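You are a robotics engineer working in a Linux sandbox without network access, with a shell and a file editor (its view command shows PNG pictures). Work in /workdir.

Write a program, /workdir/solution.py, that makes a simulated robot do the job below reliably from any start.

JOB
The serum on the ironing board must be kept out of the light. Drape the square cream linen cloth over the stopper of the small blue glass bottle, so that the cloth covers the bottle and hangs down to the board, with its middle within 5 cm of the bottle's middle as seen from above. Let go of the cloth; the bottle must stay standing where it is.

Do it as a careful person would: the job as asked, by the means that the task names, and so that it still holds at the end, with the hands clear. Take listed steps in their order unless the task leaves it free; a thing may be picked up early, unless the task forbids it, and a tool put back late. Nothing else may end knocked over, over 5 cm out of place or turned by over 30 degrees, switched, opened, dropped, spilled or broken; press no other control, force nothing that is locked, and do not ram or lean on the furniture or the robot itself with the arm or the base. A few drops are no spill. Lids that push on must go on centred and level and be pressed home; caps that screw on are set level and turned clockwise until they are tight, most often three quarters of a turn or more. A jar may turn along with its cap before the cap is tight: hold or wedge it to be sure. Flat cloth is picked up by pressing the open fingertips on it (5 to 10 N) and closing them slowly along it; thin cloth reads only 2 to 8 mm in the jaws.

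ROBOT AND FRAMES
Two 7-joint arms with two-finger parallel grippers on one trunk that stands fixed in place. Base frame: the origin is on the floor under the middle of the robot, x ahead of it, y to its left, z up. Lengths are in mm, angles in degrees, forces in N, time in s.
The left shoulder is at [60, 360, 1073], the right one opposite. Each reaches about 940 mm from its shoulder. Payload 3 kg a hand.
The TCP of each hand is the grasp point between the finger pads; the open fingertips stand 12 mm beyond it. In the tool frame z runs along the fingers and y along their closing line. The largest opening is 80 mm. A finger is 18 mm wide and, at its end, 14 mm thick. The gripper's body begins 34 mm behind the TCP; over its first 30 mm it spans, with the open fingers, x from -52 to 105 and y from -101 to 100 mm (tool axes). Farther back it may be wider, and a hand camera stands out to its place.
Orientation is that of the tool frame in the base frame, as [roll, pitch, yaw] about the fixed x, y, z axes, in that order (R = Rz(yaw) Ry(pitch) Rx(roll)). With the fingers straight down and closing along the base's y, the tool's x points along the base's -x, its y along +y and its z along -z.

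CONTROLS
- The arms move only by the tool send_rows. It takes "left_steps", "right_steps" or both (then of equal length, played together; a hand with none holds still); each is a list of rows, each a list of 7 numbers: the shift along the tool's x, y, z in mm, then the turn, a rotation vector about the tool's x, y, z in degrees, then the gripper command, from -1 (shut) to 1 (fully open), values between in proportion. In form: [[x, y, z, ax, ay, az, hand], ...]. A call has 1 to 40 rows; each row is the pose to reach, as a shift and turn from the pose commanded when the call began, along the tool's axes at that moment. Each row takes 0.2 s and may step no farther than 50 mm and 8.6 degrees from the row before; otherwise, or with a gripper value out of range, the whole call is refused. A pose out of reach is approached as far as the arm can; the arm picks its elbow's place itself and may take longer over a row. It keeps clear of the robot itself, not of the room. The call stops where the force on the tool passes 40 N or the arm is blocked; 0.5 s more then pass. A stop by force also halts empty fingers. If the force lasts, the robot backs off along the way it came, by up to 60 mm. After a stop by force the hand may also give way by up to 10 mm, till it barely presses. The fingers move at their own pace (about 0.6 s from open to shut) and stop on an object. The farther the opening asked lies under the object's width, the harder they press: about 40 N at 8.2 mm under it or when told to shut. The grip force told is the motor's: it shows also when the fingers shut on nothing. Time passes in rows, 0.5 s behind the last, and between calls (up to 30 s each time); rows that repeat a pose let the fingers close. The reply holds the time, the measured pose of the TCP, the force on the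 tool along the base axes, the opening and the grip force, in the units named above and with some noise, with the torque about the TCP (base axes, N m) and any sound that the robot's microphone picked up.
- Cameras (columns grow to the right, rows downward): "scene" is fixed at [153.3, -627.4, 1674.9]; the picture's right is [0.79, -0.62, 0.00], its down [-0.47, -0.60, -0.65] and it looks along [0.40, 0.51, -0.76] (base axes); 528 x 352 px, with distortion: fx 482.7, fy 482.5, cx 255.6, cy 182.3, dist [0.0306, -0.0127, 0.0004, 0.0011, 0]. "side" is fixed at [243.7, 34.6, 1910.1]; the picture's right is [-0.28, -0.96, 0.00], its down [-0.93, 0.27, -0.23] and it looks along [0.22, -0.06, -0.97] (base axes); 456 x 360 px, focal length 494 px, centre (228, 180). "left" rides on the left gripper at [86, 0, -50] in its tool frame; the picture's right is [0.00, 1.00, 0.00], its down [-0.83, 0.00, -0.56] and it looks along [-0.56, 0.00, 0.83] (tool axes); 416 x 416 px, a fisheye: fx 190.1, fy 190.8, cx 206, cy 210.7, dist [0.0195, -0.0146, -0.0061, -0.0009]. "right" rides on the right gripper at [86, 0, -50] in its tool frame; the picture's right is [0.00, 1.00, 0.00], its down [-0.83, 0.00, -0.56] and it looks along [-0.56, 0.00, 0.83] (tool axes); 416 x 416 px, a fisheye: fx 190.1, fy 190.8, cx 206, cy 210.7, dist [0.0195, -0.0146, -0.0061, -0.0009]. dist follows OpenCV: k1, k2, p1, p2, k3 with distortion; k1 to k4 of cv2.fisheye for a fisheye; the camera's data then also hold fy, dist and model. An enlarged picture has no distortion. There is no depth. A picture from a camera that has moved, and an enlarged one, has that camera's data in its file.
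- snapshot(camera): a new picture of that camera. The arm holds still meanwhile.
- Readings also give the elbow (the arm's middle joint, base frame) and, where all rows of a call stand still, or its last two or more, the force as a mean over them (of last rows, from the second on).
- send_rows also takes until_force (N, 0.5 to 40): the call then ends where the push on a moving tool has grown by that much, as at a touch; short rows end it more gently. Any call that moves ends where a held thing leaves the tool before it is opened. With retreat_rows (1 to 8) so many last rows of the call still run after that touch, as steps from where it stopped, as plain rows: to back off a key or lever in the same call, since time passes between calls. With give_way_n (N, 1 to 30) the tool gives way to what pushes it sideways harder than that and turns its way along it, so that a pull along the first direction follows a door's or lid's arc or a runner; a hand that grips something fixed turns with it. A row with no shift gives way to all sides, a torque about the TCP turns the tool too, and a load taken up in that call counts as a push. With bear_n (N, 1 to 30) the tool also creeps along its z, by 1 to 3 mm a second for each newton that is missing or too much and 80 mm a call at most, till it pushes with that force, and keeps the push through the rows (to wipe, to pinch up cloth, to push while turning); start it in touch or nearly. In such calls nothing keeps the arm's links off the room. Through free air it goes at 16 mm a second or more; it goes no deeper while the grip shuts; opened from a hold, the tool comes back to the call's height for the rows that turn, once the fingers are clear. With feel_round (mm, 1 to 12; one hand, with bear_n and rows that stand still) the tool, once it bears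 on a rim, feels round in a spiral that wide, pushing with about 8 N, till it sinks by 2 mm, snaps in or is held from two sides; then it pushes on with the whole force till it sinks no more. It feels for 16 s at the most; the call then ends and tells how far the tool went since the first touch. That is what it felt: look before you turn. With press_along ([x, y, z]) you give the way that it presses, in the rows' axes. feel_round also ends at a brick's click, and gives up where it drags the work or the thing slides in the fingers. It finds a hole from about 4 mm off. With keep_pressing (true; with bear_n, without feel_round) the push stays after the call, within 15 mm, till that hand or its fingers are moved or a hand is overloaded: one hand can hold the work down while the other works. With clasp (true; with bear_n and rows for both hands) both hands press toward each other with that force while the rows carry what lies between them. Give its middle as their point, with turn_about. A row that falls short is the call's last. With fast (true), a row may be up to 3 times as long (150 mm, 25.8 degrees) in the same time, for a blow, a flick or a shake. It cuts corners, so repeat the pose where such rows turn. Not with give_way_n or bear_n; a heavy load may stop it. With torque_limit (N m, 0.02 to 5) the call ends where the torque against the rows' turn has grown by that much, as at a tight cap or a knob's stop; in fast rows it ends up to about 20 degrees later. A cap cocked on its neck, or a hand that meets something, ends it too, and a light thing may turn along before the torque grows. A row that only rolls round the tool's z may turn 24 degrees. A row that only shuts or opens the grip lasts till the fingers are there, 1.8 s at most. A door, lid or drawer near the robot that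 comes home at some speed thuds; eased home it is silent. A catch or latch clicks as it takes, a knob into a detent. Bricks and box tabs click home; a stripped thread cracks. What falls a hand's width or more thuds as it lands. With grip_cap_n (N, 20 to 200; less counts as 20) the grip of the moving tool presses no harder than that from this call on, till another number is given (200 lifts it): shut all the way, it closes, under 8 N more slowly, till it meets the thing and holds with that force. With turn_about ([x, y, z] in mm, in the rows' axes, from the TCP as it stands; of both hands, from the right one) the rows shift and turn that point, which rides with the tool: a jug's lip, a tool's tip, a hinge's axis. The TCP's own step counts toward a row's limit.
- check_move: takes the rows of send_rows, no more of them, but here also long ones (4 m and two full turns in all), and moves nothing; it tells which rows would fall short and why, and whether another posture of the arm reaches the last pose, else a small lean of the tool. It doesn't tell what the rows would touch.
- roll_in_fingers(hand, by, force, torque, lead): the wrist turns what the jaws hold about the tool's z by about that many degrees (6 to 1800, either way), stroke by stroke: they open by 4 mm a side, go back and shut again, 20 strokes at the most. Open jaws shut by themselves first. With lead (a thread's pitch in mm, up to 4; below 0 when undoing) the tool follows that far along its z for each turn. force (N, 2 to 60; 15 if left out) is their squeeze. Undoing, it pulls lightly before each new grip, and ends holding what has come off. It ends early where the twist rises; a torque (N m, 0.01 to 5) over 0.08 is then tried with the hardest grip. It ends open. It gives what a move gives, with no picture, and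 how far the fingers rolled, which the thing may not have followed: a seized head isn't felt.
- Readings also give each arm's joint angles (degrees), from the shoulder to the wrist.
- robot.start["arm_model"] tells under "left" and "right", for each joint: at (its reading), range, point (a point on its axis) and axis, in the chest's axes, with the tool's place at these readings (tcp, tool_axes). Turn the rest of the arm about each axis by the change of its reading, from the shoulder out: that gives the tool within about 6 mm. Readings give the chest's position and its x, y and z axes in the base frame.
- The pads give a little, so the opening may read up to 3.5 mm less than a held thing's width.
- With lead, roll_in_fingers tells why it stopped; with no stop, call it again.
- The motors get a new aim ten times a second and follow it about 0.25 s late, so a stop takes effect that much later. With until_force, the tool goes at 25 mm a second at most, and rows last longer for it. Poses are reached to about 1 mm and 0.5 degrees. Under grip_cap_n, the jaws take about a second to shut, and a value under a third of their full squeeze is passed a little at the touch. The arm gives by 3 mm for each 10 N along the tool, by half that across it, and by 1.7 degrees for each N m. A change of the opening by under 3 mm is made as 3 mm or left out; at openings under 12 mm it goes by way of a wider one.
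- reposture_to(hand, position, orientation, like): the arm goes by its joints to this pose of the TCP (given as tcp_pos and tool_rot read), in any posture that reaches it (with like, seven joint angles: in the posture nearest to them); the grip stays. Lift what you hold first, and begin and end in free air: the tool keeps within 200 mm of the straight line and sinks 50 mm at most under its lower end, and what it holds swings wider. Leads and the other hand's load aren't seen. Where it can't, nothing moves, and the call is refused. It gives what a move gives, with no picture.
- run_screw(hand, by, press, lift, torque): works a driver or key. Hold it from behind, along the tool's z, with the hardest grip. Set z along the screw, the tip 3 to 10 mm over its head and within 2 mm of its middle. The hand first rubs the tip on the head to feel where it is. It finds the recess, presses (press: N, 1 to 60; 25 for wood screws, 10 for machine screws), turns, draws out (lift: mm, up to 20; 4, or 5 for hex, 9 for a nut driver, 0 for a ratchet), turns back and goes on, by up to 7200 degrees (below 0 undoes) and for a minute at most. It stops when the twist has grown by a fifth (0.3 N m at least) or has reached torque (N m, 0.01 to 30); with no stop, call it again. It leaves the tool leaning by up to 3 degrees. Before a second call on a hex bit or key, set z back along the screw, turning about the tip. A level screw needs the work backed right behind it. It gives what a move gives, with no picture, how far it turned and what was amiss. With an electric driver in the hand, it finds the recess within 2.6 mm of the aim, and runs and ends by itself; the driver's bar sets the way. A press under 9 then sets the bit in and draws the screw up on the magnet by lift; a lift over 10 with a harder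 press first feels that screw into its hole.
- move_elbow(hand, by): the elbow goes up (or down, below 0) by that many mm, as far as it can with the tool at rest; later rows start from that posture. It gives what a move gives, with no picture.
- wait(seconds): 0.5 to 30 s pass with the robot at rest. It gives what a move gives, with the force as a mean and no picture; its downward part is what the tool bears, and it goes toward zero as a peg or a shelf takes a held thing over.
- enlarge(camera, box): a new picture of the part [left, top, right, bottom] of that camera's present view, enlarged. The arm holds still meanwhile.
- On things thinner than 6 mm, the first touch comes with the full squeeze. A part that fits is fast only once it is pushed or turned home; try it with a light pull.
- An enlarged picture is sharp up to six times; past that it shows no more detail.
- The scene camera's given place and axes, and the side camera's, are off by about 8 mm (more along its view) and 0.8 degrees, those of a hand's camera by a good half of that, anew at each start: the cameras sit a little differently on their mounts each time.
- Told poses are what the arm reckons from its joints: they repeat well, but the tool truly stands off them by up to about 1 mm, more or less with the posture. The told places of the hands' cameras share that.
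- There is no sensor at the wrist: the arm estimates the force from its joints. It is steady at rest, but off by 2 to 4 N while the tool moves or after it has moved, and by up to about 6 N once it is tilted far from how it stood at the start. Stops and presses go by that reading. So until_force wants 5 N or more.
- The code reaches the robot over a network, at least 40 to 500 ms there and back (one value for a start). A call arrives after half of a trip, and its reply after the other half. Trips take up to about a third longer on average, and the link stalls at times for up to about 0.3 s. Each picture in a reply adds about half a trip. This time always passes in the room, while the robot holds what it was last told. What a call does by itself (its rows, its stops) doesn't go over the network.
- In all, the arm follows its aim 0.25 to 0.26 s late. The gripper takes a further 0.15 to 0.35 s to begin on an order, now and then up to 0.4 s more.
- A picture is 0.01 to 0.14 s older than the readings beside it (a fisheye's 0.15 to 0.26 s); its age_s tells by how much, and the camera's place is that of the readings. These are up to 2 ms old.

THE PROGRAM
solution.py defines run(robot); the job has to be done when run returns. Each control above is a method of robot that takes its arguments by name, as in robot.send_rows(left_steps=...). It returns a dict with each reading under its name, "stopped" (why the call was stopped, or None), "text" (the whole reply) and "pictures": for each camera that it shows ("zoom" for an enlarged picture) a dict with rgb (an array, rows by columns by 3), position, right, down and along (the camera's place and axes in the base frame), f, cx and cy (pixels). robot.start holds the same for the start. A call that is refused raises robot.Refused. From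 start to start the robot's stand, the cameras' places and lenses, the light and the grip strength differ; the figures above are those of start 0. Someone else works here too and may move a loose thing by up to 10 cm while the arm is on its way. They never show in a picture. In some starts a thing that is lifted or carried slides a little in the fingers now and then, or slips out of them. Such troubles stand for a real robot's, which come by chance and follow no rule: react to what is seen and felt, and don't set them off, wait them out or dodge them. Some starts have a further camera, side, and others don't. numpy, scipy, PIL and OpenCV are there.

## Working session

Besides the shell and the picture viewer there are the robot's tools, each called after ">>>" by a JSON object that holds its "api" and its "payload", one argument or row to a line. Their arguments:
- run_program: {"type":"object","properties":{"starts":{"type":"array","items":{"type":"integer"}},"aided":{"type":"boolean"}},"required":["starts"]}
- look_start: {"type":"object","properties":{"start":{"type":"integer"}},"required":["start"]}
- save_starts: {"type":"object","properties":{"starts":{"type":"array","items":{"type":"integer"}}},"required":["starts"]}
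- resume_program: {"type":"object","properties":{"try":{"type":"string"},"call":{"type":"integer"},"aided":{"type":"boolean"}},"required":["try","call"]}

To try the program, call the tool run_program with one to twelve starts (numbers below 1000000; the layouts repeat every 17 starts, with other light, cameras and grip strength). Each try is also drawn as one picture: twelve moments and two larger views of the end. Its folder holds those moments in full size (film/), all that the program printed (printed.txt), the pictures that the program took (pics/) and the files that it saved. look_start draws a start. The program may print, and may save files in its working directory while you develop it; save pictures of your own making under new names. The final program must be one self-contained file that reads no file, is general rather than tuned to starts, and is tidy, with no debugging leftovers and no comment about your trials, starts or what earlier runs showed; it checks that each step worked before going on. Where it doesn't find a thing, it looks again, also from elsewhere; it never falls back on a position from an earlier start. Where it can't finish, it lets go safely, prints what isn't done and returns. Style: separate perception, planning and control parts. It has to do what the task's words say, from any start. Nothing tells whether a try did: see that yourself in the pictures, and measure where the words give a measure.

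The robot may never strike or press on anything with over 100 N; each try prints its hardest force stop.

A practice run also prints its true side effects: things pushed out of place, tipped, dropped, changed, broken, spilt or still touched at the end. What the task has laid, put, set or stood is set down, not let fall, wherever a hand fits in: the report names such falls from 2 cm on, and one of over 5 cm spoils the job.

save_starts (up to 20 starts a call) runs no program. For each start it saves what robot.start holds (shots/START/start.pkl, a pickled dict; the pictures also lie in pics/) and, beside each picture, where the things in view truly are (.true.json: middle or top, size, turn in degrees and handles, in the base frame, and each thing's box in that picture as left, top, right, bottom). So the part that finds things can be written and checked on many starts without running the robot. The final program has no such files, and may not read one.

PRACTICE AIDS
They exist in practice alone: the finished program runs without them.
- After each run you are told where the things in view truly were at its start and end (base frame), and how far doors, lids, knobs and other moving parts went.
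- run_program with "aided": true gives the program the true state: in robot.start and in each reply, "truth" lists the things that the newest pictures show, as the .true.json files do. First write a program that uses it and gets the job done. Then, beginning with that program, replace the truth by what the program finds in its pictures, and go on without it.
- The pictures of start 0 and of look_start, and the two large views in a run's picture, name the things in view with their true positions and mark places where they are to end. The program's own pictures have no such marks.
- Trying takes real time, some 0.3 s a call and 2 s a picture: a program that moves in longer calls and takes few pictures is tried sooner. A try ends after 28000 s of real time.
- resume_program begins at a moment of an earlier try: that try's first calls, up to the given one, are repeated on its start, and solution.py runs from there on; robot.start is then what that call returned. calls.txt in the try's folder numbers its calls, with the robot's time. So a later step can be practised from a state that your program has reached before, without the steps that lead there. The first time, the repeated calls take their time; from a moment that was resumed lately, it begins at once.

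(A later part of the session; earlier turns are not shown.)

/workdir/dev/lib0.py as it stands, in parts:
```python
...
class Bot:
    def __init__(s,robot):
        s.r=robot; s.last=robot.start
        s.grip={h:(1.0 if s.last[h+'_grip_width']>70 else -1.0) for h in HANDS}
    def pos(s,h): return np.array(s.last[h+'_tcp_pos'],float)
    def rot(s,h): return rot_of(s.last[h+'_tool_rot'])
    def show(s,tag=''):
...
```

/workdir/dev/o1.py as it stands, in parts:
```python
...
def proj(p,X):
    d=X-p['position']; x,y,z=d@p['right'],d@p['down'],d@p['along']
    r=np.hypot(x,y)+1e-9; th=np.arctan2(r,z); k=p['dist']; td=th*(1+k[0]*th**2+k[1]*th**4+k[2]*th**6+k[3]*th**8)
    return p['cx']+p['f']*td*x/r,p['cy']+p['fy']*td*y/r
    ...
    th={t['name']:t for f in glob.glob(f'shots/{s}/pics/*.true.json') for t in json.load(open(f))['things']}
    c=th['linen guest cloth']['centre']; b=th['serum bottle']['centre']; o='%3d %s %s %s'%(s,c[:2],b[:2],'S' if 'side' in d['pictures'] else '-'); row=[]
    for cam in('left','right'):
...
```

View /workdir/dev/m1.png

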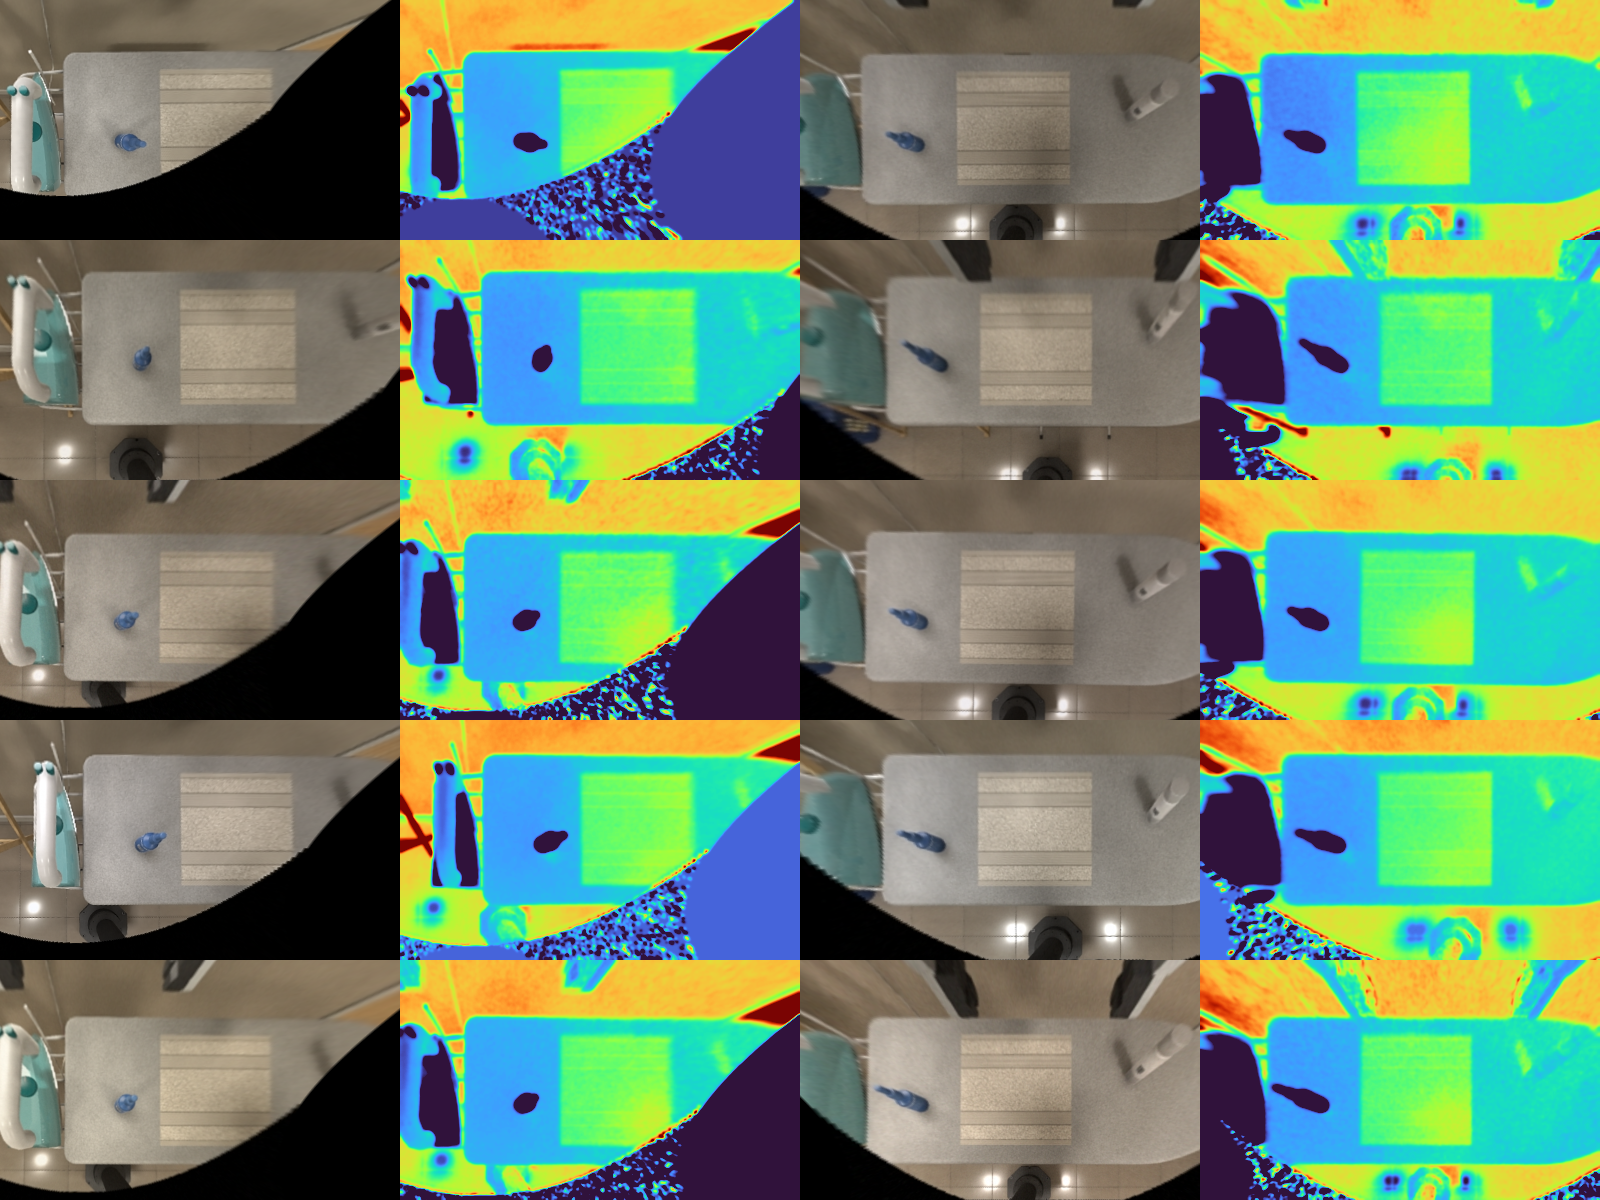

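```bash
cd /workdir; cat > dev/main.py <<'E'
"""Drape the linen cloth over the serum bottle.

The left hand pinches the cloth near the edge that faces the bottle, lifts that
edge, draws it over the stopper and lays it down on the far side, while the right
hand's camera watches the trailing edge. Lengths are in mm and angles in degrees,
in the robot's base frame; a "height" is measured from the board's top.
"""
import itertools
from dataclasses import dataclass

import cv2
import numpy as np
from scipy import ndimage
from scipy.spatial.transform import Rotation

HANDS = ("left", "right")

# The bottle.
BOTTLE_RADIUS = 19.0
BOTTLE_HEIGHT = 74.0
BOTTLE_CENTROID = 30.0      # height of the middle of its silhouette

# What the hands keep out of.
CLOTHES = ((5.0, 262.0), (66.0, 163.0))   # (beyond the board's middle line, height of the hem)
IRON = ((0.0, 62.0), (40.0, 135.0))       # (beyond the iron's near side, height of the top)
MARGIN = 9.0

# The gripper.
FINGERTIP = 12.0            # from the TCP to the fingertips
FULL_OPENING = 80.0
CAMERA_IN_TOOL = np.array([86.0, 0.0, -50.0])

# Pinching and draping.
PINCH_OPENING = 64.0
PINCH_INSET = 42.0          # from the cloth's edge to the middle of the pinch
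PINCH_FORCE = 7.0
PINCH_SHIFT = 0.0
HELD_WIDTH = 0.7            # jaws that read less than this are empty
LEAN = 15.0                 # the wrist leans back, away from the hanging clothes
HOVER_HEIGHT = 60.0
CARRY_HEIGHT = 155.0
TRAIL = 108.0               # from the trailing edge to the bottle when laying begins
LAY_REACH = 78.0            # from the bottle to the pinch when it is let go
LAY_HEIGHT = 60.0
WATCH_HEIGHT = 290.0
CENTRED = 35.0              # accepted offset of the cloth's seen middle
MAX_ROUNDS = 10


class Trouble(Exception):
    """A step did not work; the job starts another round from a new look."""


def unit(vector):
    return vector / np.linalg.norm(vector)


def across(direction):
    """The horizontal direction a quarter turn to the left of this one."""
    return np.array([-direction[1], direction[0]])


# --------------------------------------------------------------------------------------
# Perception
# --------------------------------------------------------------------------------------

CELL = 2.5
GRID = np.stack(np.meshgrid(np.arange(200.0, 950.0, CELL), np.arange(-650.0, 600.0, CELL),
                            indexing="ij"), axis=-1)


class View:
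    """One picture: its camera model, its colour measures and what hides parts of it."""

    def __init__(self, name, picture, readings):
        self.on_hand = name in HANDS
        self.origin = np.array(picture["position"], float)
        self.axes = np.array([picture[key] for key in ("right", "down", "along")], float)
        self.focal = np.array([picture["f"], picture.get("fy", picture["f"])], float)
        self.centre = np.array([picture["cx"], picture["cy"]], float)
        self.fisheye = picture.get("model") == "fisheye"
        self.dist = np.array(picture.get("dist", np.zeros(5)), float)
        self.arms = [arm_capsules(readings, hand) for hand in HANDS if hand != name]

        rgb = np.asarray(picture["rgb"], np.float32)
        self.grey = rgb.mean(axis=2)
        red, green, blue = np.log(cv2.GaussianBlur(rgb, (0, 0), 0.8) + 2.0).transpose(2, 0, 1)
        self.light = green
        # Shadows are both warmer and darker than lit board: the last term cancels them.
        self.cream = (red + green) / 2 - blue + 0.12 * green
        self.usable = self._usable_pixels() & (green > np.log(14.0))
        neutral = self.usable & (green > np.log(60.0))
        blueness, tealness = (shade - np.median(shade[neutral]) if neutral.any() else shade
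                              for shade in (blue - green, green - red))
        self.blue = self.usable & (blueness > 0.24)
        self.teal = self.usable & (tealness > 0.25) & ~self.blue

    def _usable_pixels(self):
        """Leaves out a hand camera's dark rim and the part that shows its own gripper."""
        if not self.on_hand:
            return np.ones(self.grey.shape, bool)
        rows, columns = np.indices(self.grey.shape)
        offset = np.stack([columns, rows], axis=-1) - self.centre
        rays = self.rays(offset.reshape(-1, 2) + self.centre) @ self.axes.T
        above_fingers = (rays[:, 1] < 0.25 * rays[:, 2]).reshape(self.grey.shape)
        return above_fingers & (np.linalg.norm(offset, axis=-1) < min(self.grey.shape) / 2 - 10)

    def _distort(self, angle):
        """Distance from the picture's centre, in focal lengths, of a ray at this angle."""
        if self.fisheye:
            return angle * np.polyval([*self.dist[3::-1], 1.0], angle ** 2)
        radius = np.tan(angle)
        return radius * np.polyval([self.dist[1], self.dist[0], 1.0], radius ** 2)

    def project(self, points):
        local = (points - self.origin) @ self.axes.T
        radius = np.linalg.norm(local[..., :2], axis=-1, keepdims=True) + 1e-9
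        angle = np.minimum(np.arctan2(radius, local[..., 2:]), 1.4)
        return self.centre + self.focal * local[..., :2] / radius * self._distort(angle)

    def rays(self, pixels):
        flat = (np.asarray(pixels, float) - self.centre) / self.focal
        radius = np.linalg.norm(flat, axis=-1, keepdims=True) + 1e-9
        angles = np.linspace(0.0, 1.4 if self.fisheye else 0.9, 400)
        angle = np.interp(radius, self._distort(angles), angles)
        return np.concatenate([flat / radius * np.sin(angle), np.cos(angle)], axis=-1) @ self.axes

    def sample(self, image, points):
        """The image's values where a two-dimensional array of points appears in it."""
        pixels = self.project(points).astype(np.float32)
        return cv2.remap(image.astype(np.float32), pixels, None, cv2.INTER_LINEAR)

    def sees(self, points):
        """Which points lie in the usable part of the picture with no arm before them."""
        seen = self.sample(self.usable, points) > 0.99
        offsets = points - self.origin
        lengths = np.linalg.norm(offsets, axis=-1)
        for centre, radius in itertools.chain(*self.arms):
            along = offsets @ (centre - self.origin) / lengths
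            off_ray = np.sum((centre - self.origin) ** 2) - along ** 2
            seen &= (along < 0) | (along > lengths + radius) | (off_ray > radius ** 2)
        return seen

    def blue_blobs(self, least=10):
        """Each blue patch as (ray through its middle, its width in radians)."""
        _, _, stats, middles = cv2.connectedComponentsWithStats(self.blue.astype(np.uint8))
        return [(self.rays(middle), np.sqrt(area) / self.focal[0])
                for area, middle in zip(stats[1:, cv2.CC_STAT_AREA], middles[1:]) if area >= least]


def arm_capsules(readings, hand):
    """Spheres that enclose a hand and its forearm."""
    pose = read_pose(readings, hand)
    in_tool = [((0, 0, -10), 45), ((0, 70, -65), 50), ((0, -70, -65), 50), ((0, 0, -75), 60),
               (CAMERA_IN_TOOL, 35), ((0, 0, -140), 60), ((0, 0, -200), 75), ((0, 0, -255), 65)]
    spheres = [(pose.apply(point), radius) for point, radius in in_tool]
    wrist, elbow = pose.apply((0, 0, -207)), np.array(readings[hand + "_elbow"], float)
    return spheres + [(wrist + (elbow - wrist) * share, 100) for share in np.linspace(0.2, 1, 5)]


def plane(z):
    """The grid's points on a level plane."""
    return np.concatenate([GRID, np.full(GRID.shape[:2] + (1,), z)], axis=-1)


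def disc(radius):
    size = 2 * int(round(radius / CELL)) + 1
    return cv2.getStructuringElement(cv2.MORPH_ELLIPSE, (size, size))


def morph(mask, operation, radius):
    return cv2.morphologyEx(mask.astype(np.uint8), operation, disc(radius)) > 0


def largest_part(mask):
    labels, count = ndimage.label(mask)
    return labels == 1 + np.argmax(np.bincount(labels.ravel())[1:]) if count else mask


def hull(mask):
    filled = np.zeros(mask.shape, np.uint8)
    if mask.any():
        cv2.fillConvexPoly(filled, cv2.convexHull(cv2.findNonZero(mask.astype(np.uint8))), 1)
    return filled > 0


def covers(mask, points):
    """Whether the mask is set at these (x, y) points."""
    cells = np.round((np.asarray(points) - GRID[0, 0]) / CELL).astype(int)
    cells = np.clip(cells, 0, np.array(mask.shape) - 1)
    return mask[cells[..., 0], cells[..., 1]]


def meeting_point(sightings):
    """The point nearest to all (view, ray) pairs."""
    normals = [np.eye(3) - np.outer(ray, ray) for _, ray in sightings]
    pulls = [normal @ view.origin for normal, (view, _) in zip(normals, sightings)]
    return np.linalg.lstsq(sum(normals), sum(pulls), rcond=None)[0]


def bottle_candidates(views):
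    """Places where several cameras see a blue thing of the bottle's size, best first."""
    blobs = [(view, ray, width) for view in views for ray, width in view.blue_blobs()]

    def fits(blob, point):
        view, ray, width = blob
        reach = (point - view.origin) @ ray
        miss = np.linalg.norm(point - view.origin - reach * ray)
        return miss < 10 + 0.025 * reach and 28 < width * reach < 70

    found = []
    for first, second in itertools.combinations(blobs, 2):
        if first[0] is second[0] or abs(first[1] @ second[1]) > 0.98:
            continue
        point = meeting_point([first[:2], second[:2]])
        in_reach = 250 < point[0] < 900 and abs(point[1]) < 550 and 600 < point[2] < 1150
        if in_reach and fits(first, point) and fits(second, point):
            support = [blob[:2] for blob in blobs if fits(blob, point)]
            close = [sighting for sighting in support if sighting[0].on_hand]
            found.append((len(support) + len(close), meeting_point(close if len(close) > 1 else support)))
    return [point for _, point in sorted(found, key=lambda entry: -entry[0])]


def split_surface(view, z, seed):
    """Tell bare board from cream cloth on the plane z; the seed is mostly bare board.

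    Returns the masks (seen, bare, cream). The board's colour is followed as a smooth
    function of place, since the light on it is uneven.
    """
    points = plane(z)
    seen = view.sees(points)
    cream, light = (cv2.GaussianBlur(view.sample(image, points), (0, 0), 0.8)
                    for image in (view.cream, view.light))
    start = seed & seen & (view.sample(view.blue | view.teal, points) < 0.01)
    if start.sum() < 400:
        return (np.zeros_like(seen),) * 3
    lit = seen & (np.abs(light - np.median(light[start]) + 0.1) < 0.55)
    x, y = ((GRID - GRID[start].mean(axis=0)) / 300.0).transpose(2, 0, 1)
    terms = np.stack([np.ones_like(x), x, y, x * x, x * y, y * y], axis=-1)
    excess = cream - np.percentile(cream[start], 25)
    for _ in range(4):
        labels, _ = ndimage.label(morph(lit & (np.abs(excess) < 0.035), cv2.MORPH_OPEN, 7.5))
        bare = np.isin(labels, labels[start & (labels > 0)])
        if not bare.any():
            return (np.zeros_like(seen),) * 3
        known = terms[bare]
        stiffness = np.diag([0, 1, 1, 5, 5, 5]) * 0.002 * len(known)
        excess = cream - terms @ np.linalg.solve(known.T @ known + stiffness, known.T @ cream[bare])
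    return seen, bare, seen & (excess > 0.05)


@dataclass
class Board:
    z: float
    top: np.ndarray         # mask on GRID
    near: float             # x of the long edges
    far: float
    iron: float             # y of the iron's near side

    @property
    def middle(self):
        return (self.near + self.far) / 2


def find_board(views, bottle):
    """The board that a bottle with its centroid at this point stands on, or None."""
    z = bottle[2] - BOTTLE_CENTROID
    seed = np.linalg.norm(GRID - bottle[:2], axis=-1) < 110
    views = [view for view in views if view.on_hand]
    bare = largest_part(np.any([split_surface(view, z, seed)[1] for view in views], axis=0))
    if bare.sum() * CELL ** 2 < 40000:
        return None
    x, y = GRID[..., 0], GRID[..., 1]
    columns = bare.any(axis=0) & (np.abs(y[0] - bottle[1]) < 450)
    near = np.median(np.where(bare, x, np.inf).min(axis=0)[columns])
    far = np.median(np.where(bare, x, -np.inf).max(axis=0)[columns])
    end = np.median(np.where(bare, y, -np.inf).max(axis=1)[bare.any(axis=1)])
    between = (x >= near) & (x <= far)
    top = hull(bare & between & (y <= end))
    overhead = min(views, key=lambda view: abs(view.origin[1] - end))
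    teal = morph(overhead.sample(overhead.teal, plane(z)) > 0.5, cv2.MORPH_OPEN, 5)
    teal = y[teal & between & (y > bottle[1])]
    return Board(z, top, near, far, teal.min() if len(teal) > 200 else end)


class Cloth:
    """The cloth's outline on the board."""

    def __init__(self, mask):
        self.mask = mask
        self.points = GRID[mask]
        self.area = len(self.points) * CELL ** 2
        self.middle = self.points.mean(axis=0)

    def axis(self, towards):
        """The outward direction of the edge that best faces this way."""
        corners = cv2.boxPoints(cv2.minAreaRect(self.points.astype(np.float32)))
        sides = [unit(side) for side in (np.roll(corners, 1, axis=0) - corners).astype(float)]
        return max(sides, key=lambda side: side @ towards)

    def edge(self, outward):
        """The two corners of the edge that faces this way."""
        return np.array([self.points[np.argmax(self.points @ (outward + side * across(outward)))]
                         for side in (-1, 1)])

    def rim(self, start, outward):
        """The last point of the cloth on the line through start, going outward."""
        line = start + np.outer(np.arange(-200.0, 200.0), outward)
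        inside = line[covers(self.mask, line)]
        return inside[-1] if len(inside) else None


def find_cloth(views, board, footprint=False):
    """The cloth as these views show it, or None.

    Where views overlap, the first one counts. With footprint, a place is cloth only
    if no view denies it, which removes the parallax of raised folds.
    """
    inside = morph(board.top, cv2.MORPH_ERODE, 7.5)
    decided, cloth = np.zeros_like(inside), np.zeros_like(inside)
    for view in views:
        seen, _, cream = split_surface(view, board.z, inside)
        cloth |= cream & ~decided
        if footprint:
            cloth &= cream | ~seen
        decided |= seen
    cloth = morph(cloth & inside, cv2.MORPH_CLOSE, 2.5)
    cloth = largest_part(morph(cloth, cv2.MORPH_OPEN, 5))
    if cloth.sum() * CELL ** 2 < 6000:
        return None
    return Cloth(ndimage.binary_fill_holes(cloth | (hull(cloth) & ~decided)))


def sight_bottle(views, board):
    """The most complete sight of blue on the board: (place, width in mm), or None."""
    sights = []
    for view in views:
        for ray, width in view.blue_blobs(least=4):
            if ray[2] > -0.1:
                continue
            foot, middle = (view.origin + ray * (board.z + height - view.origin[2]) / ray[2]
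                            for height in (0.0, BOTTLE_CENTROID))
            size = width * np.linalg.norm(middle - view.origin)
            if size < 75 and (covers(board.top, foot[:2]) or size > 30 and covers(board.top, middle[:2])):
                sights.append((size > 34, -ray[2] if size > 34 else size, middle[:2], size))
    return max(sights, key=lambda sight: sight[:2])[2:] if sights else None


def height_at(views, board, place):
    """Height of the textured surface over a place, by matching two views; None if unsure."""
    offsets = np.stack(np.meshgrid(*[np.arange(-18.0, 19.0)] * 2), axis=-1)
    heights = np.arange(0.0, 130.0, 2.0)
    details = [view.grey - cv2.GaussianBlur(view.grey, (0, 0), 3.0) for view in views]
    scores = []
    for height in heights:
        patch = np.concatenate([place + offsets, np.full((37, 37, 1), board.z + height)], axis=-1)
        first, second = (view.sample(detail, patch).ravel() for view, detail in zip(views, details))
        scores.append(first @ second / (np.linalg.norm(first) * np.linalg.norm(second) + 1e-6))
    return heights[np.argmax(scores)] if max(scores) > 0.5 else None


# --------------------------------------------------------------------------------------
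# Planning
# --------------------------------------------------------------------------------------

@dataclass
class Pose:
    position: np.ndarray
    rotation: Rotation

    def apply(self, points):
        return self.position + self.rotation.apply(points)

    def raised(self, by):
        return Pose(self.position + (0.0, 0.0, by), self.rotation)

    def distance(self, other):
        """How far (mm) and by how much of a turn (degrees) the other pose is away."""
        turn = (self.rotation.inv() * other.rotation).magnitude()
        return np.linalg.norm(other.position - self.position), np.degrees(turn)

    def towards(self, other, share):
        turn = (self.rotation.inv() * other.rotation).as_rotvec()
        return Pose(self.position + share * (other.position - self.position),
                    self.rotation * Rotation.from_rotvec(share * turn))


def read_pose(readings, hand):
    return Pose(np.array(readings[hand + "_tcp_pos"], float),
                Rotation.from_euler("xyz", readings[hand + "_tool_rot"], degrees=True))


def pointing(heading, lean):
    """Fingers down, then leaning forward; at heading 0 they close along y, camera behind."""
    return Rotation.from_euler("YZ".lower(), [180.0 - lean, heading], degrees=True)


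def hand_at(board, place, height, heading=0.0, lean=0.0):
    """The pose with the fingertips at this height over an (x, y) place."""
    rotation = pointing(heading, lean)
    return Pose(np.array([*place, board.z + height]) - rotation.apply((0, 0, FINGERTIP)), rotation)


def closing_heading(direction):
    """The heading at which the fingers close along this direction."""
    return (np.degrees(np.arctan2(direction[1], direction[0])) % 180.0) - 90.0


def hand_points():
    """Points all over the gripper's body, its camera and the wrist, in the tool frame."""
    def box(*spans):
        return np.stack(np.meshgrid(*[np.linspace(*span) for span in spans]), axis=-1).reshape(-1, 3)
    ring = [(np.cos(angle), np.sin(angle)) for angle in np.linspace(0, 2 * np.pi, 16, endpoint=False)]
    return np.concatenate([
        box((-32, 32, 5), (-101, 101, 15), (-100, -34, 3)),
        box((-52, -52, 1), (-80, 20, 5), (-100, -55, 2)),
        box((67, 105, 3), (-19, 19, 3), (-70, -34, 2)),
        [(48 * cos, 48 * sin, z) for cos, sin in ring for z in np.linspace(-290, -100, 8)]])


HAND_POINTS = hand_points()


def is_clear(pose, board, bottle):
    """Whether the hand keeps its margin from the board, the bottle, the iron and the clothes."""
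    x, y, z = pose.apply(HAND_POINTS).T
    height = z - board.z
    beside_bottle = np.hypot(x - bottle[0], y - bottle[1]) - BOTTLE_RADIUS
    gaps = [height, np.maximum(beside_bottle - 3.0, height - BOTTLE_HEIGHT - 5.0)]
    gaps += [np.maximum(board.iron + beyond - y, height - top) for beyond, top in IRON]
    gaps += [np.maximum(board.middle + beyond - x, hem - height) for beyond, hem in CLOTHES]
    return np.min(gaps) >= MARGIN


def watch_pose(board, y):
    """High over the board's near half, with the camera looking across the whole width."""
    return hand_at(board, (board.middle - 80.0, y), WATCH_HEIGHT)


def oblique_pose(board, target, heading, distance, height):
    """A pose whose camera looks at a place on the board from this heading."""
    rotation = pointing(heading, LEAN)
    back = -distance * np.array([np.cos(np.radians(heading)), np.sin(np.radians(heading))])
    return Pose(np.array([*(target + back), board.z + height]) - rotation.apply(CAMERA_IN_TOOL), rotation)


def plan_pinch(cloth, outward, board, bottle, turns):
    """The clear pose nearest to the middle of this edge with both fingertips on the cloth."""
    middle = cloth.edge(outward).mean(axis=0)
    options = itertools.product(range(-70, 71, 10), turns, (0, 8, 16), (LEAN, LEAN + 3, LEAN - 8))

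    def cost(option):
        aside, turn, deeper, lean = option
        return abs(aside) + 0.8 * abs(turn) + 1.5 * deeper + abs(lean - LEAN)

    for aside, turn, deeper, lean in sorted(options, key=cost):
        rim = cloth.rim(middle + aside * across(outward), outward)
        if rim is None:
            continue
        inset = PINCH_INSET - PINCH_OPENING / 2 * (1 - np.cos(np.radians(turn))) * 0.5 + deeper
        place = rim - inset * outward
        pose = hand_at(board, place, 0.0, closing_heading(outward) + turn, lean)
        tips = pose.apply([(0, side * PINCH_OPENING / 2, FINGERTIP) for side in (-1, 0, 1)])[:, :2]
        off_bottle = np.linalg.norm(tips - bottle, axis=1).min() > BOTTLE_RADIUS + 35
        if off_bottle and covers(cloth.mask, tips).all() and is_clear(pose.raised(3.0), board, bottle):
            return pose
    return None


def carry_pose(board, bottle, place, height, direction):
    """The hand over this place, leaning back just as far as the clothes require."""
    for lean in np.arange(LEAN, 61.0, 3.0):
        pose = hand_at(board, place, height, closing_heading(direction), lean)
        if is_clear(pose, board, bottle):
            return pose
    return None


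def plan_lay(board, bottle, direction, start):
    """An arc from start, over the stopper, down to the lowest clear place beyond the bottle."""
    begin = (start - bottle) @ direction
    options = itertools.product(np.arange(LAY_REACH, 50.0, -6.0), np.arange(LAY_HEIGHT, 140.0, 8.0))
    for reach, height in sorted(options, key=lambda option: option[1] - option[0]):
        path = [carry_pose(board, bottle, bottle + direction * (begin + (reach - begin) * np.sin(angle)),
                           height + (CARRY_HEIGHT - height) * np.cos(angle) * LAY_ROUND
                           + (CARRY_HEIGHT - height) * (1 - np.sin(angle)) * (1 - LAY_ROUND), direction)
                for angle in np.radians([15, 30, 45, 60, 75, 90])]
        if all(pose is not None for pose in path):
            return path
    raise Trouble("there is no room to lay the cloth beyond the bottle")

LAY_ROUND = 0.7

# --------------------------------------------------------------------------------------
# Control
# --------------------------------------------------------------------------------------

class Arms:
    """Moves the two hands and keeps the latest readings."""

    def __init__(self, robot):
        self.robot = robot
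        self.readings = robot.start
        self.opening = {hand: self.width(hand) for hand in HANDS}

    def pose(self, hand):
        return read_pose(self.readings, hand)

    def width(self, hand):
        return self.readings[hand + "_grip_width"]

    def holds(self, hand):
        return self.opening[hand] == 0 and self.width(hand) > HELD_WIDTH

    def look(self, *cameras):
        views = []
        for camera in cameras:
            reply = self.robot.snapshot(camera=camera)
            self.readings = {**self.readings, **reply}
            views.append(View(camera, reply["pictures"][camera], self.readings))
        return views

    def _send(self, steps, **options):
        """Play (pose, opening) steps for each hand; returns why they were stopped, if so."""
        for first in range(0, max(map(len, steps.values())), 40):
            rows = {}
            for hand, hand_steps in steps.items():
                now = self.pose(hand)
                back = now.rotation.inv()
                rows[hand + "_steps"] = [
                    [*back.apply(pose.position - now.position).tolist(),
                     *(back * pose.rotation).as_rotvec(degrees=True).tolist(),
                     float(np.clip(2 * opening / FULL_OPENING - 1, -1, 1))]
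                    for pose, opening in hand_steps[first:first + 40]]
                self.opening[hand] = hand_steps[-1][1]
            self.readings = self.robot.send_rows(**rows, **options)
            if self.readings["stopped"]:
                return self.readings["stopped"]
        return None

    def _steps(self, hand, path, stride, opening=None):
        opening = self.opening[hand] if opening is None else opening
        steps, last = [], self.pose(hand)
        for pose in path:
            shift, turn = last.distance(pose)
            count = int(max(shift / stride, turn / 6.0)) + 1
            steps += [(last.towards(pose, (index + 1) / count), opening) for index in range(count)]
            last = pose
        return steps

    def move(self, paths, stride=28.0, opening=None, **options):
        """Take each named hand through its poses, and make sure that it arrives."""
        steps = {hand: self._steps(hand, path, stride, opening) for hand, path in paths.items()}
        longest = max(map(len, steps.values()))
        stopped = self._send({hand: rows + rows[-1:] * (longest - len(rows))
                              for hand, rows in steps.items()}, **options)
        if stopped:
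            raise Trouble(stopped)
        for hand, path in paths.items():
            shift, turn = self.pose(hand).distance(path[-1])
            if shift > 12 or turn > 6:
                raise Trouble(f"the {hand} hand fell short of its goal")

    def grip(self, hand, opening):
        self._send({hand: [(self.pose(hand), opening)] * 2})

    def touch(self, hand, pose):
        """Lower the fingertips onto the surface expected at this pose; returns its z."""
        self.move({hand: [pose.raised(24.0)]}, stride=14.0)
        for _ in range(3):
            stopped = self._send({hand: self._steps(hand, [pose.raised(-22.0)], 4.0)}, until_force=6.0)
            now = self.pose(hand)
            if not stopped:
                break
            if now.position[2] < pose.position[2] + 16.0:
                return now.apply([(side * 9.0, 0, FINGERTIP) for side in (-1, 1)])[:, 2].min()
        raise Trouble("the board was not felt where it was seen")

    def pinch(self, hand):
        """Press on the cloth and close the fingers slowly along it."""
        pose, wide = self.pose(hand), self.opening[hand]
        openings = [wide] * 3 + list(np.arange(wide - 7.0, 11.0, -7.0)) + [0.0] * 3
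        self._send({hand: [(pose, opening) for opening in openings]}, bear_n=PINCH_FORCE)
        if not self.holds(hand):
            raise Trouble("the pinch caught no cloth")

    def spread(self, hand):
        """Open the fingers along the board, which smooths out the pinched fold."""
        pose = self.pose(hand)
        openings = [0.0] * 2 + list(np.arange(16.0, FULL_OPENING + 1, 16.0))
        self._send({hand: [(pose, opening) for opening in openings]}, bear_n=4.0)


# --------------------------------------------------------------------------------------
# The job
# --------------------------------------------------------------------------------------

class Job:
    def __init__(self, robot):
        self.robot = robot
        self.arms = Arms(robot)
        self.board = None
        self.bottle = None      # (x, y) where it was last seen
        self.side = None        # length of the cloth's edge
        self.watch = None       # each hand's pose for looking at the board

    # ---- looking

    def recognise(self, views):
        """Find bottle, board and cloth together; returns the cloth, or None."""
        close = sorted((view for view in views if view.on_hand), key=lambda view: view.origin[1])
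        for point in bottle_candidates(views)[:4]:
            board = find_board(views, point)
            cloth = board and find_cloth(close, board)
            if cloth:
                self.board, self.bottle, self.side = board, point[:2], np.sqrt(cloth.area)
                self.watch = {"left": watch_pose(board, point[1] + 60.0),
                              "right": watch_pose(board, cloth.middle[1] - 170.0)}
                return cloth
        return None

    def search(self):
        """Find the things in the first pictures, or else from other places."""
        start = self.robot.start
        if self.recognise([View(name, picture, start) for name, picture in start["pictures"].items()]):
            return
        home = {hand: self.arms.pose(hand).position for hand in HANDS}
        for y_left, y_right, lean in ((200, -200, 10), (320, -60, 10), (60, -320, 10), (200, -200, 25)):
            paths = {}
            for hand, y in zip(HANDS, (y_left, y_right)):
                now = self.arms.pose(hand).position
                paths[hand] = [Pose(np.array([400.0, now[1], now[2]]), pointing(0, lean)),
                               Pose(np.array([400.0, y, max(home[hand][2], 1180.0)]), pointing(0, lean))]
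            self.arms.move(paths)
            if self.recognise(self.arms.look(*start["pictures"])):
                return
        raise Trouble("the bottle and the cloth were not found")

    def withdraw(self):
        """Bring both hands to their watch poses: up off the board, back from the clothes, across."""
        paths = {}
        for hand, goal in self.watch.items():
            now = self.arms.pose(hand)
            shift, turn = now.distance(goal)
            if shift < 5 and turn < 3:
                continue
            up = now.raised(max(0.0, self.board.z + CARRY_HEIGHT - now.position[2]))
            back = Pose(np.array([min(goal.position[0], up.position[0]), *up.position[1:]]), up.rotation)
            paths[hand] = [up, back, goal]
        if paths:
            self.arms.move(paths)

    def track_bottle(self, views):
        """Follow the bottle; a part of it counts only if it shows that the bottle was moved."""
        sight = sight_bottle(views, self.board)
        if sight and (sight[1] > 34 or sight[1] > 15 and np.linalg.norm(sight[0] - self.bottle) > 45):
            self.bottle = sight[0]
        return sight

    def survey(self):
        """Look from the watch poses, and from nearby if need be; returns the views and the cloth."""
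        self.withdraw()
        for shift in (0.0, 70.0, -70.0):
            if shift:
                self.arms.move({hand: [Pose(pose.position + (-30.0, shift, 0.0), pose.rotation)]
                                for hand, pose in self.watch.items()})
            views = self.arms.look("right", "left")
            self.track_bottle(views)
            cloth = find_cloth(views, self.board, footprint=True)
            if cloth:
                return views, cloth
        raise Trouble("the cloth is not on the board")

    # ---- steps

    def take(self, hand, cloth, plan):
        """Pinch the cloth where plan(cloth) says, checking from just above that nothing moved."""
        other = HANDS[1 - HANDS.index(hand)]
        pose = plan(cloth)
        if pose is None:
            raise Trouble("there is no room to pinch the cloth")
        now = self.arms.pose(hand)
        above = pose.raised(CARRY_HEIGHT - 25.0)
        before = Pose(np.array([min(now.position[0], above.position[0]), *above.position[1:]]), pose.rotation)
        self.arms.move({hand: [before, pose.raised(HOVER_HEIGHT + 30.0), pose.raised(HOVER_HEIGHT)]},
                       opening=PINCH_OPENING)
        views = self.arms.look(hand, other)
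        self.track_bottle(views)
        cloth = find_cloth(views, self.board)
        closer = cloth and plan(cloth)
        if closer is None or pose.distance(closer)[0] > 45:
            raise Trouble("the cloth or the bottle has moved")
        self.arms.move({hand: [closer.raised(HOVER_HEIGHT)]})
        self.board.z = self.arms.touch(hand, closer)
        self.arms.pinch(hand)

    def plan_leading_pinch(self, cloth, turns=(0, 12, -12, 24, -24)):
        return plan_pinch(cloth, cloth.axis(self.bottle - cloth.middle), self.board, self.bottle, turns)

    def carry(self, hand, paths, **options):
        self.arms.move({hand: paths}, **options)
        if not self.arms.holds(hand):
            raise Trouble("the cloth slipped out of the fingers")

    def carry_to(self, place, direction):
        pose = carry_pose(self.board, self.bottle, place, CARRY_HEIGHT, direction)
        if pose is None:
            raise Trouble("there is no room to carry the cloth")
        self.carry("left", [pose], stride=13.0)

    def fingertips(self, hand):
        return self.arms.pose(hand).apply((0, 0, FINGERTIP))[:2]

    def drape(self, cloth):
        """Draw the cloth over the bottle by its leading edge and lay it down."""
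        self.take("left", cloth, self.plan_leading_pinch)
        direction = cloth.axis(self.bottle - cloth.middle)
        ahead = min((self.fingertips("left") - self.bottle) @ direction, -120.0)
        aside = np.clip((self.fingertips("left") - self.bottle) @ across(direction), -70, 70)
        self.carry_to(self.fingertips("left") + direction * (ahead - (self.fingertips("left") - self.bottle) @ direction)
                      - aside * across(direction) * SIDE_GAIN, direction)
        for _ in range(5):
            views = self.arms.look("right", "left")
            self.track_bottle(views[1:])
            hanging = find_cloth(views[:1], self.board)
            if hanging is None:
                raise Trouble("the cloth's trailing edge was not seen")
            trailing = hanging.edge(-direction).mean(axis=0)
            gap = np.linalg.norm(self.bottle - trailing) - TRAIL
            along = (self.fingertips("left") - self.bottle) @ direction
            DEBUG('drag', trailing=trailing, bottle=self.bottle, gap=gap, along=along)
            if gap < 8 or along > 30:
                break
            direction = unit(self.bottle - trailing)
            along += gap if gap < 80 else gap - 50
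            self.carry_to(self.bottle + direction * min(along, 35.0), direction)
        path = plan_lay(self.board, self.bottle, direction, self.fingertips("left"))
        self.carry("left", path[:2], stride=10.0)
        self.carry("left", path[2:], stride=10.0, until_force=9.0)
        DEBUG('laid', tips=self.fingertips("left"), z=self.arms.pose("left").position[2] - self.board.z)
        self.arms.grip("left", 30.0)

    def draw_back(self, cloth):
        """Pull the cloth away from the bottle by its trailing edge, so that it lies flat again."""
        away = np.array([0.0, -1.0])

        def plan(cloth):
            corners = cloth.edge(away)
            outward = across(unit(corners[0] - corners[1]))
            outward = outward * np.sign(outward @ away)
            return plan_pinch(cloth, outward, self.board, self.bottle, (0, 20, -20, 40, -40, 60, -60, 80, -80))

        self.take("right", cloth, plan)
        goal = np.array([self.board.middle - 10.0, self.bottle[1] - self.side + PINCH_INSET - 105.0])
        goal[1] = min(goal[1], self.fingertips("right")[1] - 30.0)
        down = hand_at(self.board, goal, 0.0, 0.0, LEAN)
        lifted = self.arms.pose("right").raised(25.0)
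        halfway = Pose((lifted.position + down.raised(25.0).position) / 2, lifted.rotation)
        self.carry("right", [lifted, halfway, down.raised(25.0)], stride=11.0)
        self.arms.touch("right", down)
        self.arms.spread("right")

    def faults(self, views, cloth):
        """What is wrong with the drape, as a list of phrases."""
        offset = np.linalg.norm(cloth.middle - self.bottle)
        if offset > 2 * CENTRED:
            return ["the cloth is not over the bottle"]
        left = self.watch["left"]
        self.arms.move({"left": [Pose(left.position - (0.0, 50.0, 0.0), left.rotation)]})
        views = views + self.arms.look("left")
        peak = height_at(views[-2:], self.board, self.bottle)
        self.arms.move({"left": [oblique_pose(self.board, self.bottle, -60.0, 250.0, 250.0)]})
        views += self.arms.look("left")
        sight = self.track_bottle(views)
        outline = find_cloth(views, self.board, footprint=True) or cloth
        offset = np.linalg.norm(outline.middle - self.bottle)
        DEBUG('check', peak=peak, sight=sight, middle=outline.middle - self.bottle, area=outline.area)
        faults = []
        if sight:
            faults.append("a part of the bottle is uncovered")
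        if offset > CENTRED:
            faults.append(f"the cloth's middle is {offset:.0f} mm from the bottle's")
        if peak is not None and peak < BOTTLE_HEIGHT - 18:
            faults.append("the cloth does not rest on the stopper")
        return faults

    def let_go(self):
        """Lower anything held towards the board, open the hands and take them away."""
        for hand in HANDS:
            if self.arms.opening[hand] == 0:
                self.arms.grip(hand, PINCH_OPENING)

    def work(self):
        """Returns what is left undone: nothing if the job is done."""
        self.search()
        self.withdraw()
        self.recognise(self.arms.look("right", "left"))
        faults = ["the cloth is not over the bottle"]
        drawn_back = False
        for rounds_left in range(MAX_ROUNDS, -1, -1):
            try:
                views, cloth = self.survey()
                faults = self.faults(views, cloth)
                if not faults or not rounds_left:
                    break
                flat = cloth.area > 0.8 * self.side ** 2 or drawn_back
                DEBUG('round', area=cloth.area / self.side ** 2, faults=faults, side=self.side, z=self.board.z)
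                drawn_back = not (flat and self.plan_leading_pinch(cloth))
                if drawn_back:
                    self.withdraw()
                    self.draw_back(cloth)
                else:
                    self.drape(cloth)
            except Trouble as trouble:
                print(f"Trying again: {trouble}.")
                self.let_go()
        return faults

SIDE_GAIN = 1.0
def DEBUG(*a, **k): pass


def run(robot):
    job = Job(robot)
    try:
        faults = job.work()
    except (Trouble, robot.Refused) as trouble:
        faults = [str(trouble)]
    print("Not done: " + "; ".join(faults) + "." if faults else "Done: the cloth covers the bottle.")
E
cat > dev/off.py <<'E'
import sys,glob,json,pickle,time,types,numpy as np,cv2
sys.path.insert(0,'dev'); import main as M
tiles=[]
for s in sorted(int(d.split('/')[1]) for d in glob.glob('shots/*')):
    d=pickle.load(open(f'shots/{s}/start.pkl','rb'))
    th={t['name']:t for f in glob.glob(f'shots/{s}/pics/*.true.json') for t in json.load(open(f))['things']}
    c=np.array(th['linen guest cloth']['centre']); b=np.array(th['serum bottle']['centre'])
    t0=time.time(); j=M.Job(types.SimpleNamespace(start=d))
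    views=[M.View(n,p,d) for n,p in d['pictures'].items()]
    cl=j.recognise(views)
    if not cl: print(s,'FAIL'); continue
    B=j.board; sg=M.sight_bottle([v for v in views if v.on_hand],B); p=j.plan_leading_pinch(cl)
    r=lambda a:np.round(a).astype(int).tolist()
    print(s,'z',r(B.z-879),'b',r(j.bottle-b[:2]),r(sg[0]-b[:2]),r(sg[1]),'c',r(cl.middle-c[:2]),'side',r(j.side),'edges',r([B.near-c[0],B.far-c[0]]),'iron',r(B.iron-b[1]),'pinch',p and r(p.apply((0,0,12))[:2]-c[:2]),'%.1fs'%(time.time()-t0))
E
python3 dev/off.py
```

```text
0 z 2 b [3, 1] [9, -1] 40 c [1, 5] side 280 edges [-188, 190] iron 160 pinch [-2, 102] 0.5s
1 z -9 b [3, -3] [4, -3] 36 c [6, -3] side 282 edges [-188, 188] iron 158 pinch [5, 96] 0.4s
2 z -5 b [1, 0] [4, -1] 37 c [7, -1] side 287 edges [-192, 195] iron 165 pinch [5, 99] 0.4s
3 z -14 b [4, 2] [4, 2] 40 c [7, -1] side 286 edges [-185, 192] iron 170 pinch [5, 102] 0.4s
4 z 11 b [-7, 0] [-7, 0] 35 c [-6, 5] side 278 edges [-192, 160] iron 155 pinch [-5, 102] 0.4s
5 z -4 b [6, 4] [4, 5] 38 c [11, 3] side 286 edges [-180, 182] iron 168 pinch [10, 104] 0.4s
6 z -1 b [-1, -5] [-4, -4] 43 c [3, 0] side 278 edges [-182, 185] iron 160 pinch [4, 97] 0.4s
7 z -10 b [2, -2] [6, -2] 37 c [4, -3] side 283 edges [-190, 198] iron 165 pinch [1, 97] 0.4s
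8 z -2 b [0, -1] [1, -1] 37 c [4, 0] side 283 edges [-185, 178] iron 160 pinch [2, 100] 0.4s
9 z -2 b [5, -2] [6, -3] 36 c [4, -4] side 284 edges [-185, 190] iron 162 pinch [5, 97] 0.4s
10 z 7 b [-3, -1] [1, -2] 37 c [-6, 0] side 277 edges [-192, 175] iron 155 pinch [-6, 96] 0.4s
11 z -2 b [4, 5] [5, 5] 37 c [2, 3] side 281 edges [-190, 178] iron 165 pinch [1, 104] 0.4s
12 z -9 b [3, 0] [1, 0] 41 c [7, 0] side 281 edges [-182, 188] iron 162 pinch [5, 99] 0.4s
13 z -3 b [-5, 2] [3, 0] 40 c [-8, 4] side 281 edges [-195, 185] iron 160 pinch [-12, 103] 0.4s
14 z -5 b [0, -2] [0, -2] 42 c [3, 2] side 280 edges [-188, 185] iron 158 pinch [1, 102] 0.4s
15 z 2 b [1, -1] [2, -1] 37 c [2, 3] side 278 edges [-185, 182] iron 160 pinch [0, 102] 0.4s
16 z -11 b [4, 5] [7, 5] 37 c [2, 0] side 287 edges [-190, 160] iron 165 pinch [1, 100] 0.4s
101 z -7 b [1, 0] [-1, 0] 39 c [6, -1] side 285 edges [-190, 191] iron 160 pinch [5, 100] 0.4s
102 z -8 b [2, 4] [4, 4] 39 c [3, -3] side 292 edges [-190, 192] iron 168 pinch [2, 102] 0.4s
103 z -5 b [2, 1] [4, 1] 35 c [5, 4] side 282 edges [-185, 188] iron 162 pinch [3, 103] 0.4s
104 z 3 b [-3, -1] [-1, -2] 42 c [-2, -1] side 282 edges [-190, 180] iron 158 pinch [-2, 98] 0.4s
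105 z -1 b [3, 3] [5, 3] 36 c [5, 3] side 282 edges [-185, 188] iron 160 pinch [3, 102] 0.4s
106 z -1 b [2, -4] [2, -4] 38 c [5, 0] side 282 edges [-188, 182] iron 162 pinch [4, 99] 0.4s
107 z -5 b [1, -8] [2, -9] 40 c [9, -5] side 283 edges [-188, 192] iron 158 pinch [7, 94] 0.4s
108 z 2 b [2, -4] [4, -4] 35 c [3, -1] side 280 edges [-185, 180] iron 150 pinch [2, 97] 0.4s
109 z 3 b [-1, 0] [-3, 0] 35 c [3, 4] side 277 edges [-190, 178] iron 158 pinch [1, 101] 0.4s
110 z 1 b [-2, -6] [-1, -6] 36 c [-3, 1] side 274 edges [-188, 175] iron 150 pinch [-5, 97] 0.4s
111 z -3 b [-2, -5] [-2, -5] 35 c [-2, -1] side 277 edges [-188, 175] iron 152 pinch [-2, 96] 0.4s
112 z 4 b [-5, 1] [-6, 1] 40 c [-3, 8] side 277 edges [-190, 170] iron 155 pinch [-4, 104] 0.4s
113 z -3 b [2, -1] [6, -2] 38 c [-7, 0] side 272 edges [-190, 132] iron 160 pinch [-6, 98] 0.4s
114 z -6 b [3, -1] [9, -2] 37 c [-1, -1] side 281 edges [-190, 198] iron 160 pinch [-1, 99] 0.4s
115 z -3 b [1, -2] [5, -3] 37 c [2, 1] side 281 edges [-188, 185] iron 155 pinch [0, 102] 0.4s
116 z 5 b [-3, 0] [5, 1] 35 c [-7, 2] side 276 edges [-192, 185] iron 155 pinch [-9, 101] 0.4s
117 z 3 b [5, -1] [5, -1] 35 c [6, -2] side 281 edges [-185, 190] iron 160 pinch [5, 98] 0.4s
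118 z -11 b [-2, -2] [-3, -2] 38 c [-1, 0] side 279 edges [-192, 182] iron 162 pinch [0, 100] 0.4s
119 z -6 b [5, -4] [2, -3] 38 c [12, -1] side 279 edges [-180, 192] iron 160 pinch [10, 97] 0.4s
120 z -6 b [1, 5] [4, 4] 34 c [0, 3] side 283 edges [-192, 160] iron 160 pinch [0, 102] 0.4s
```

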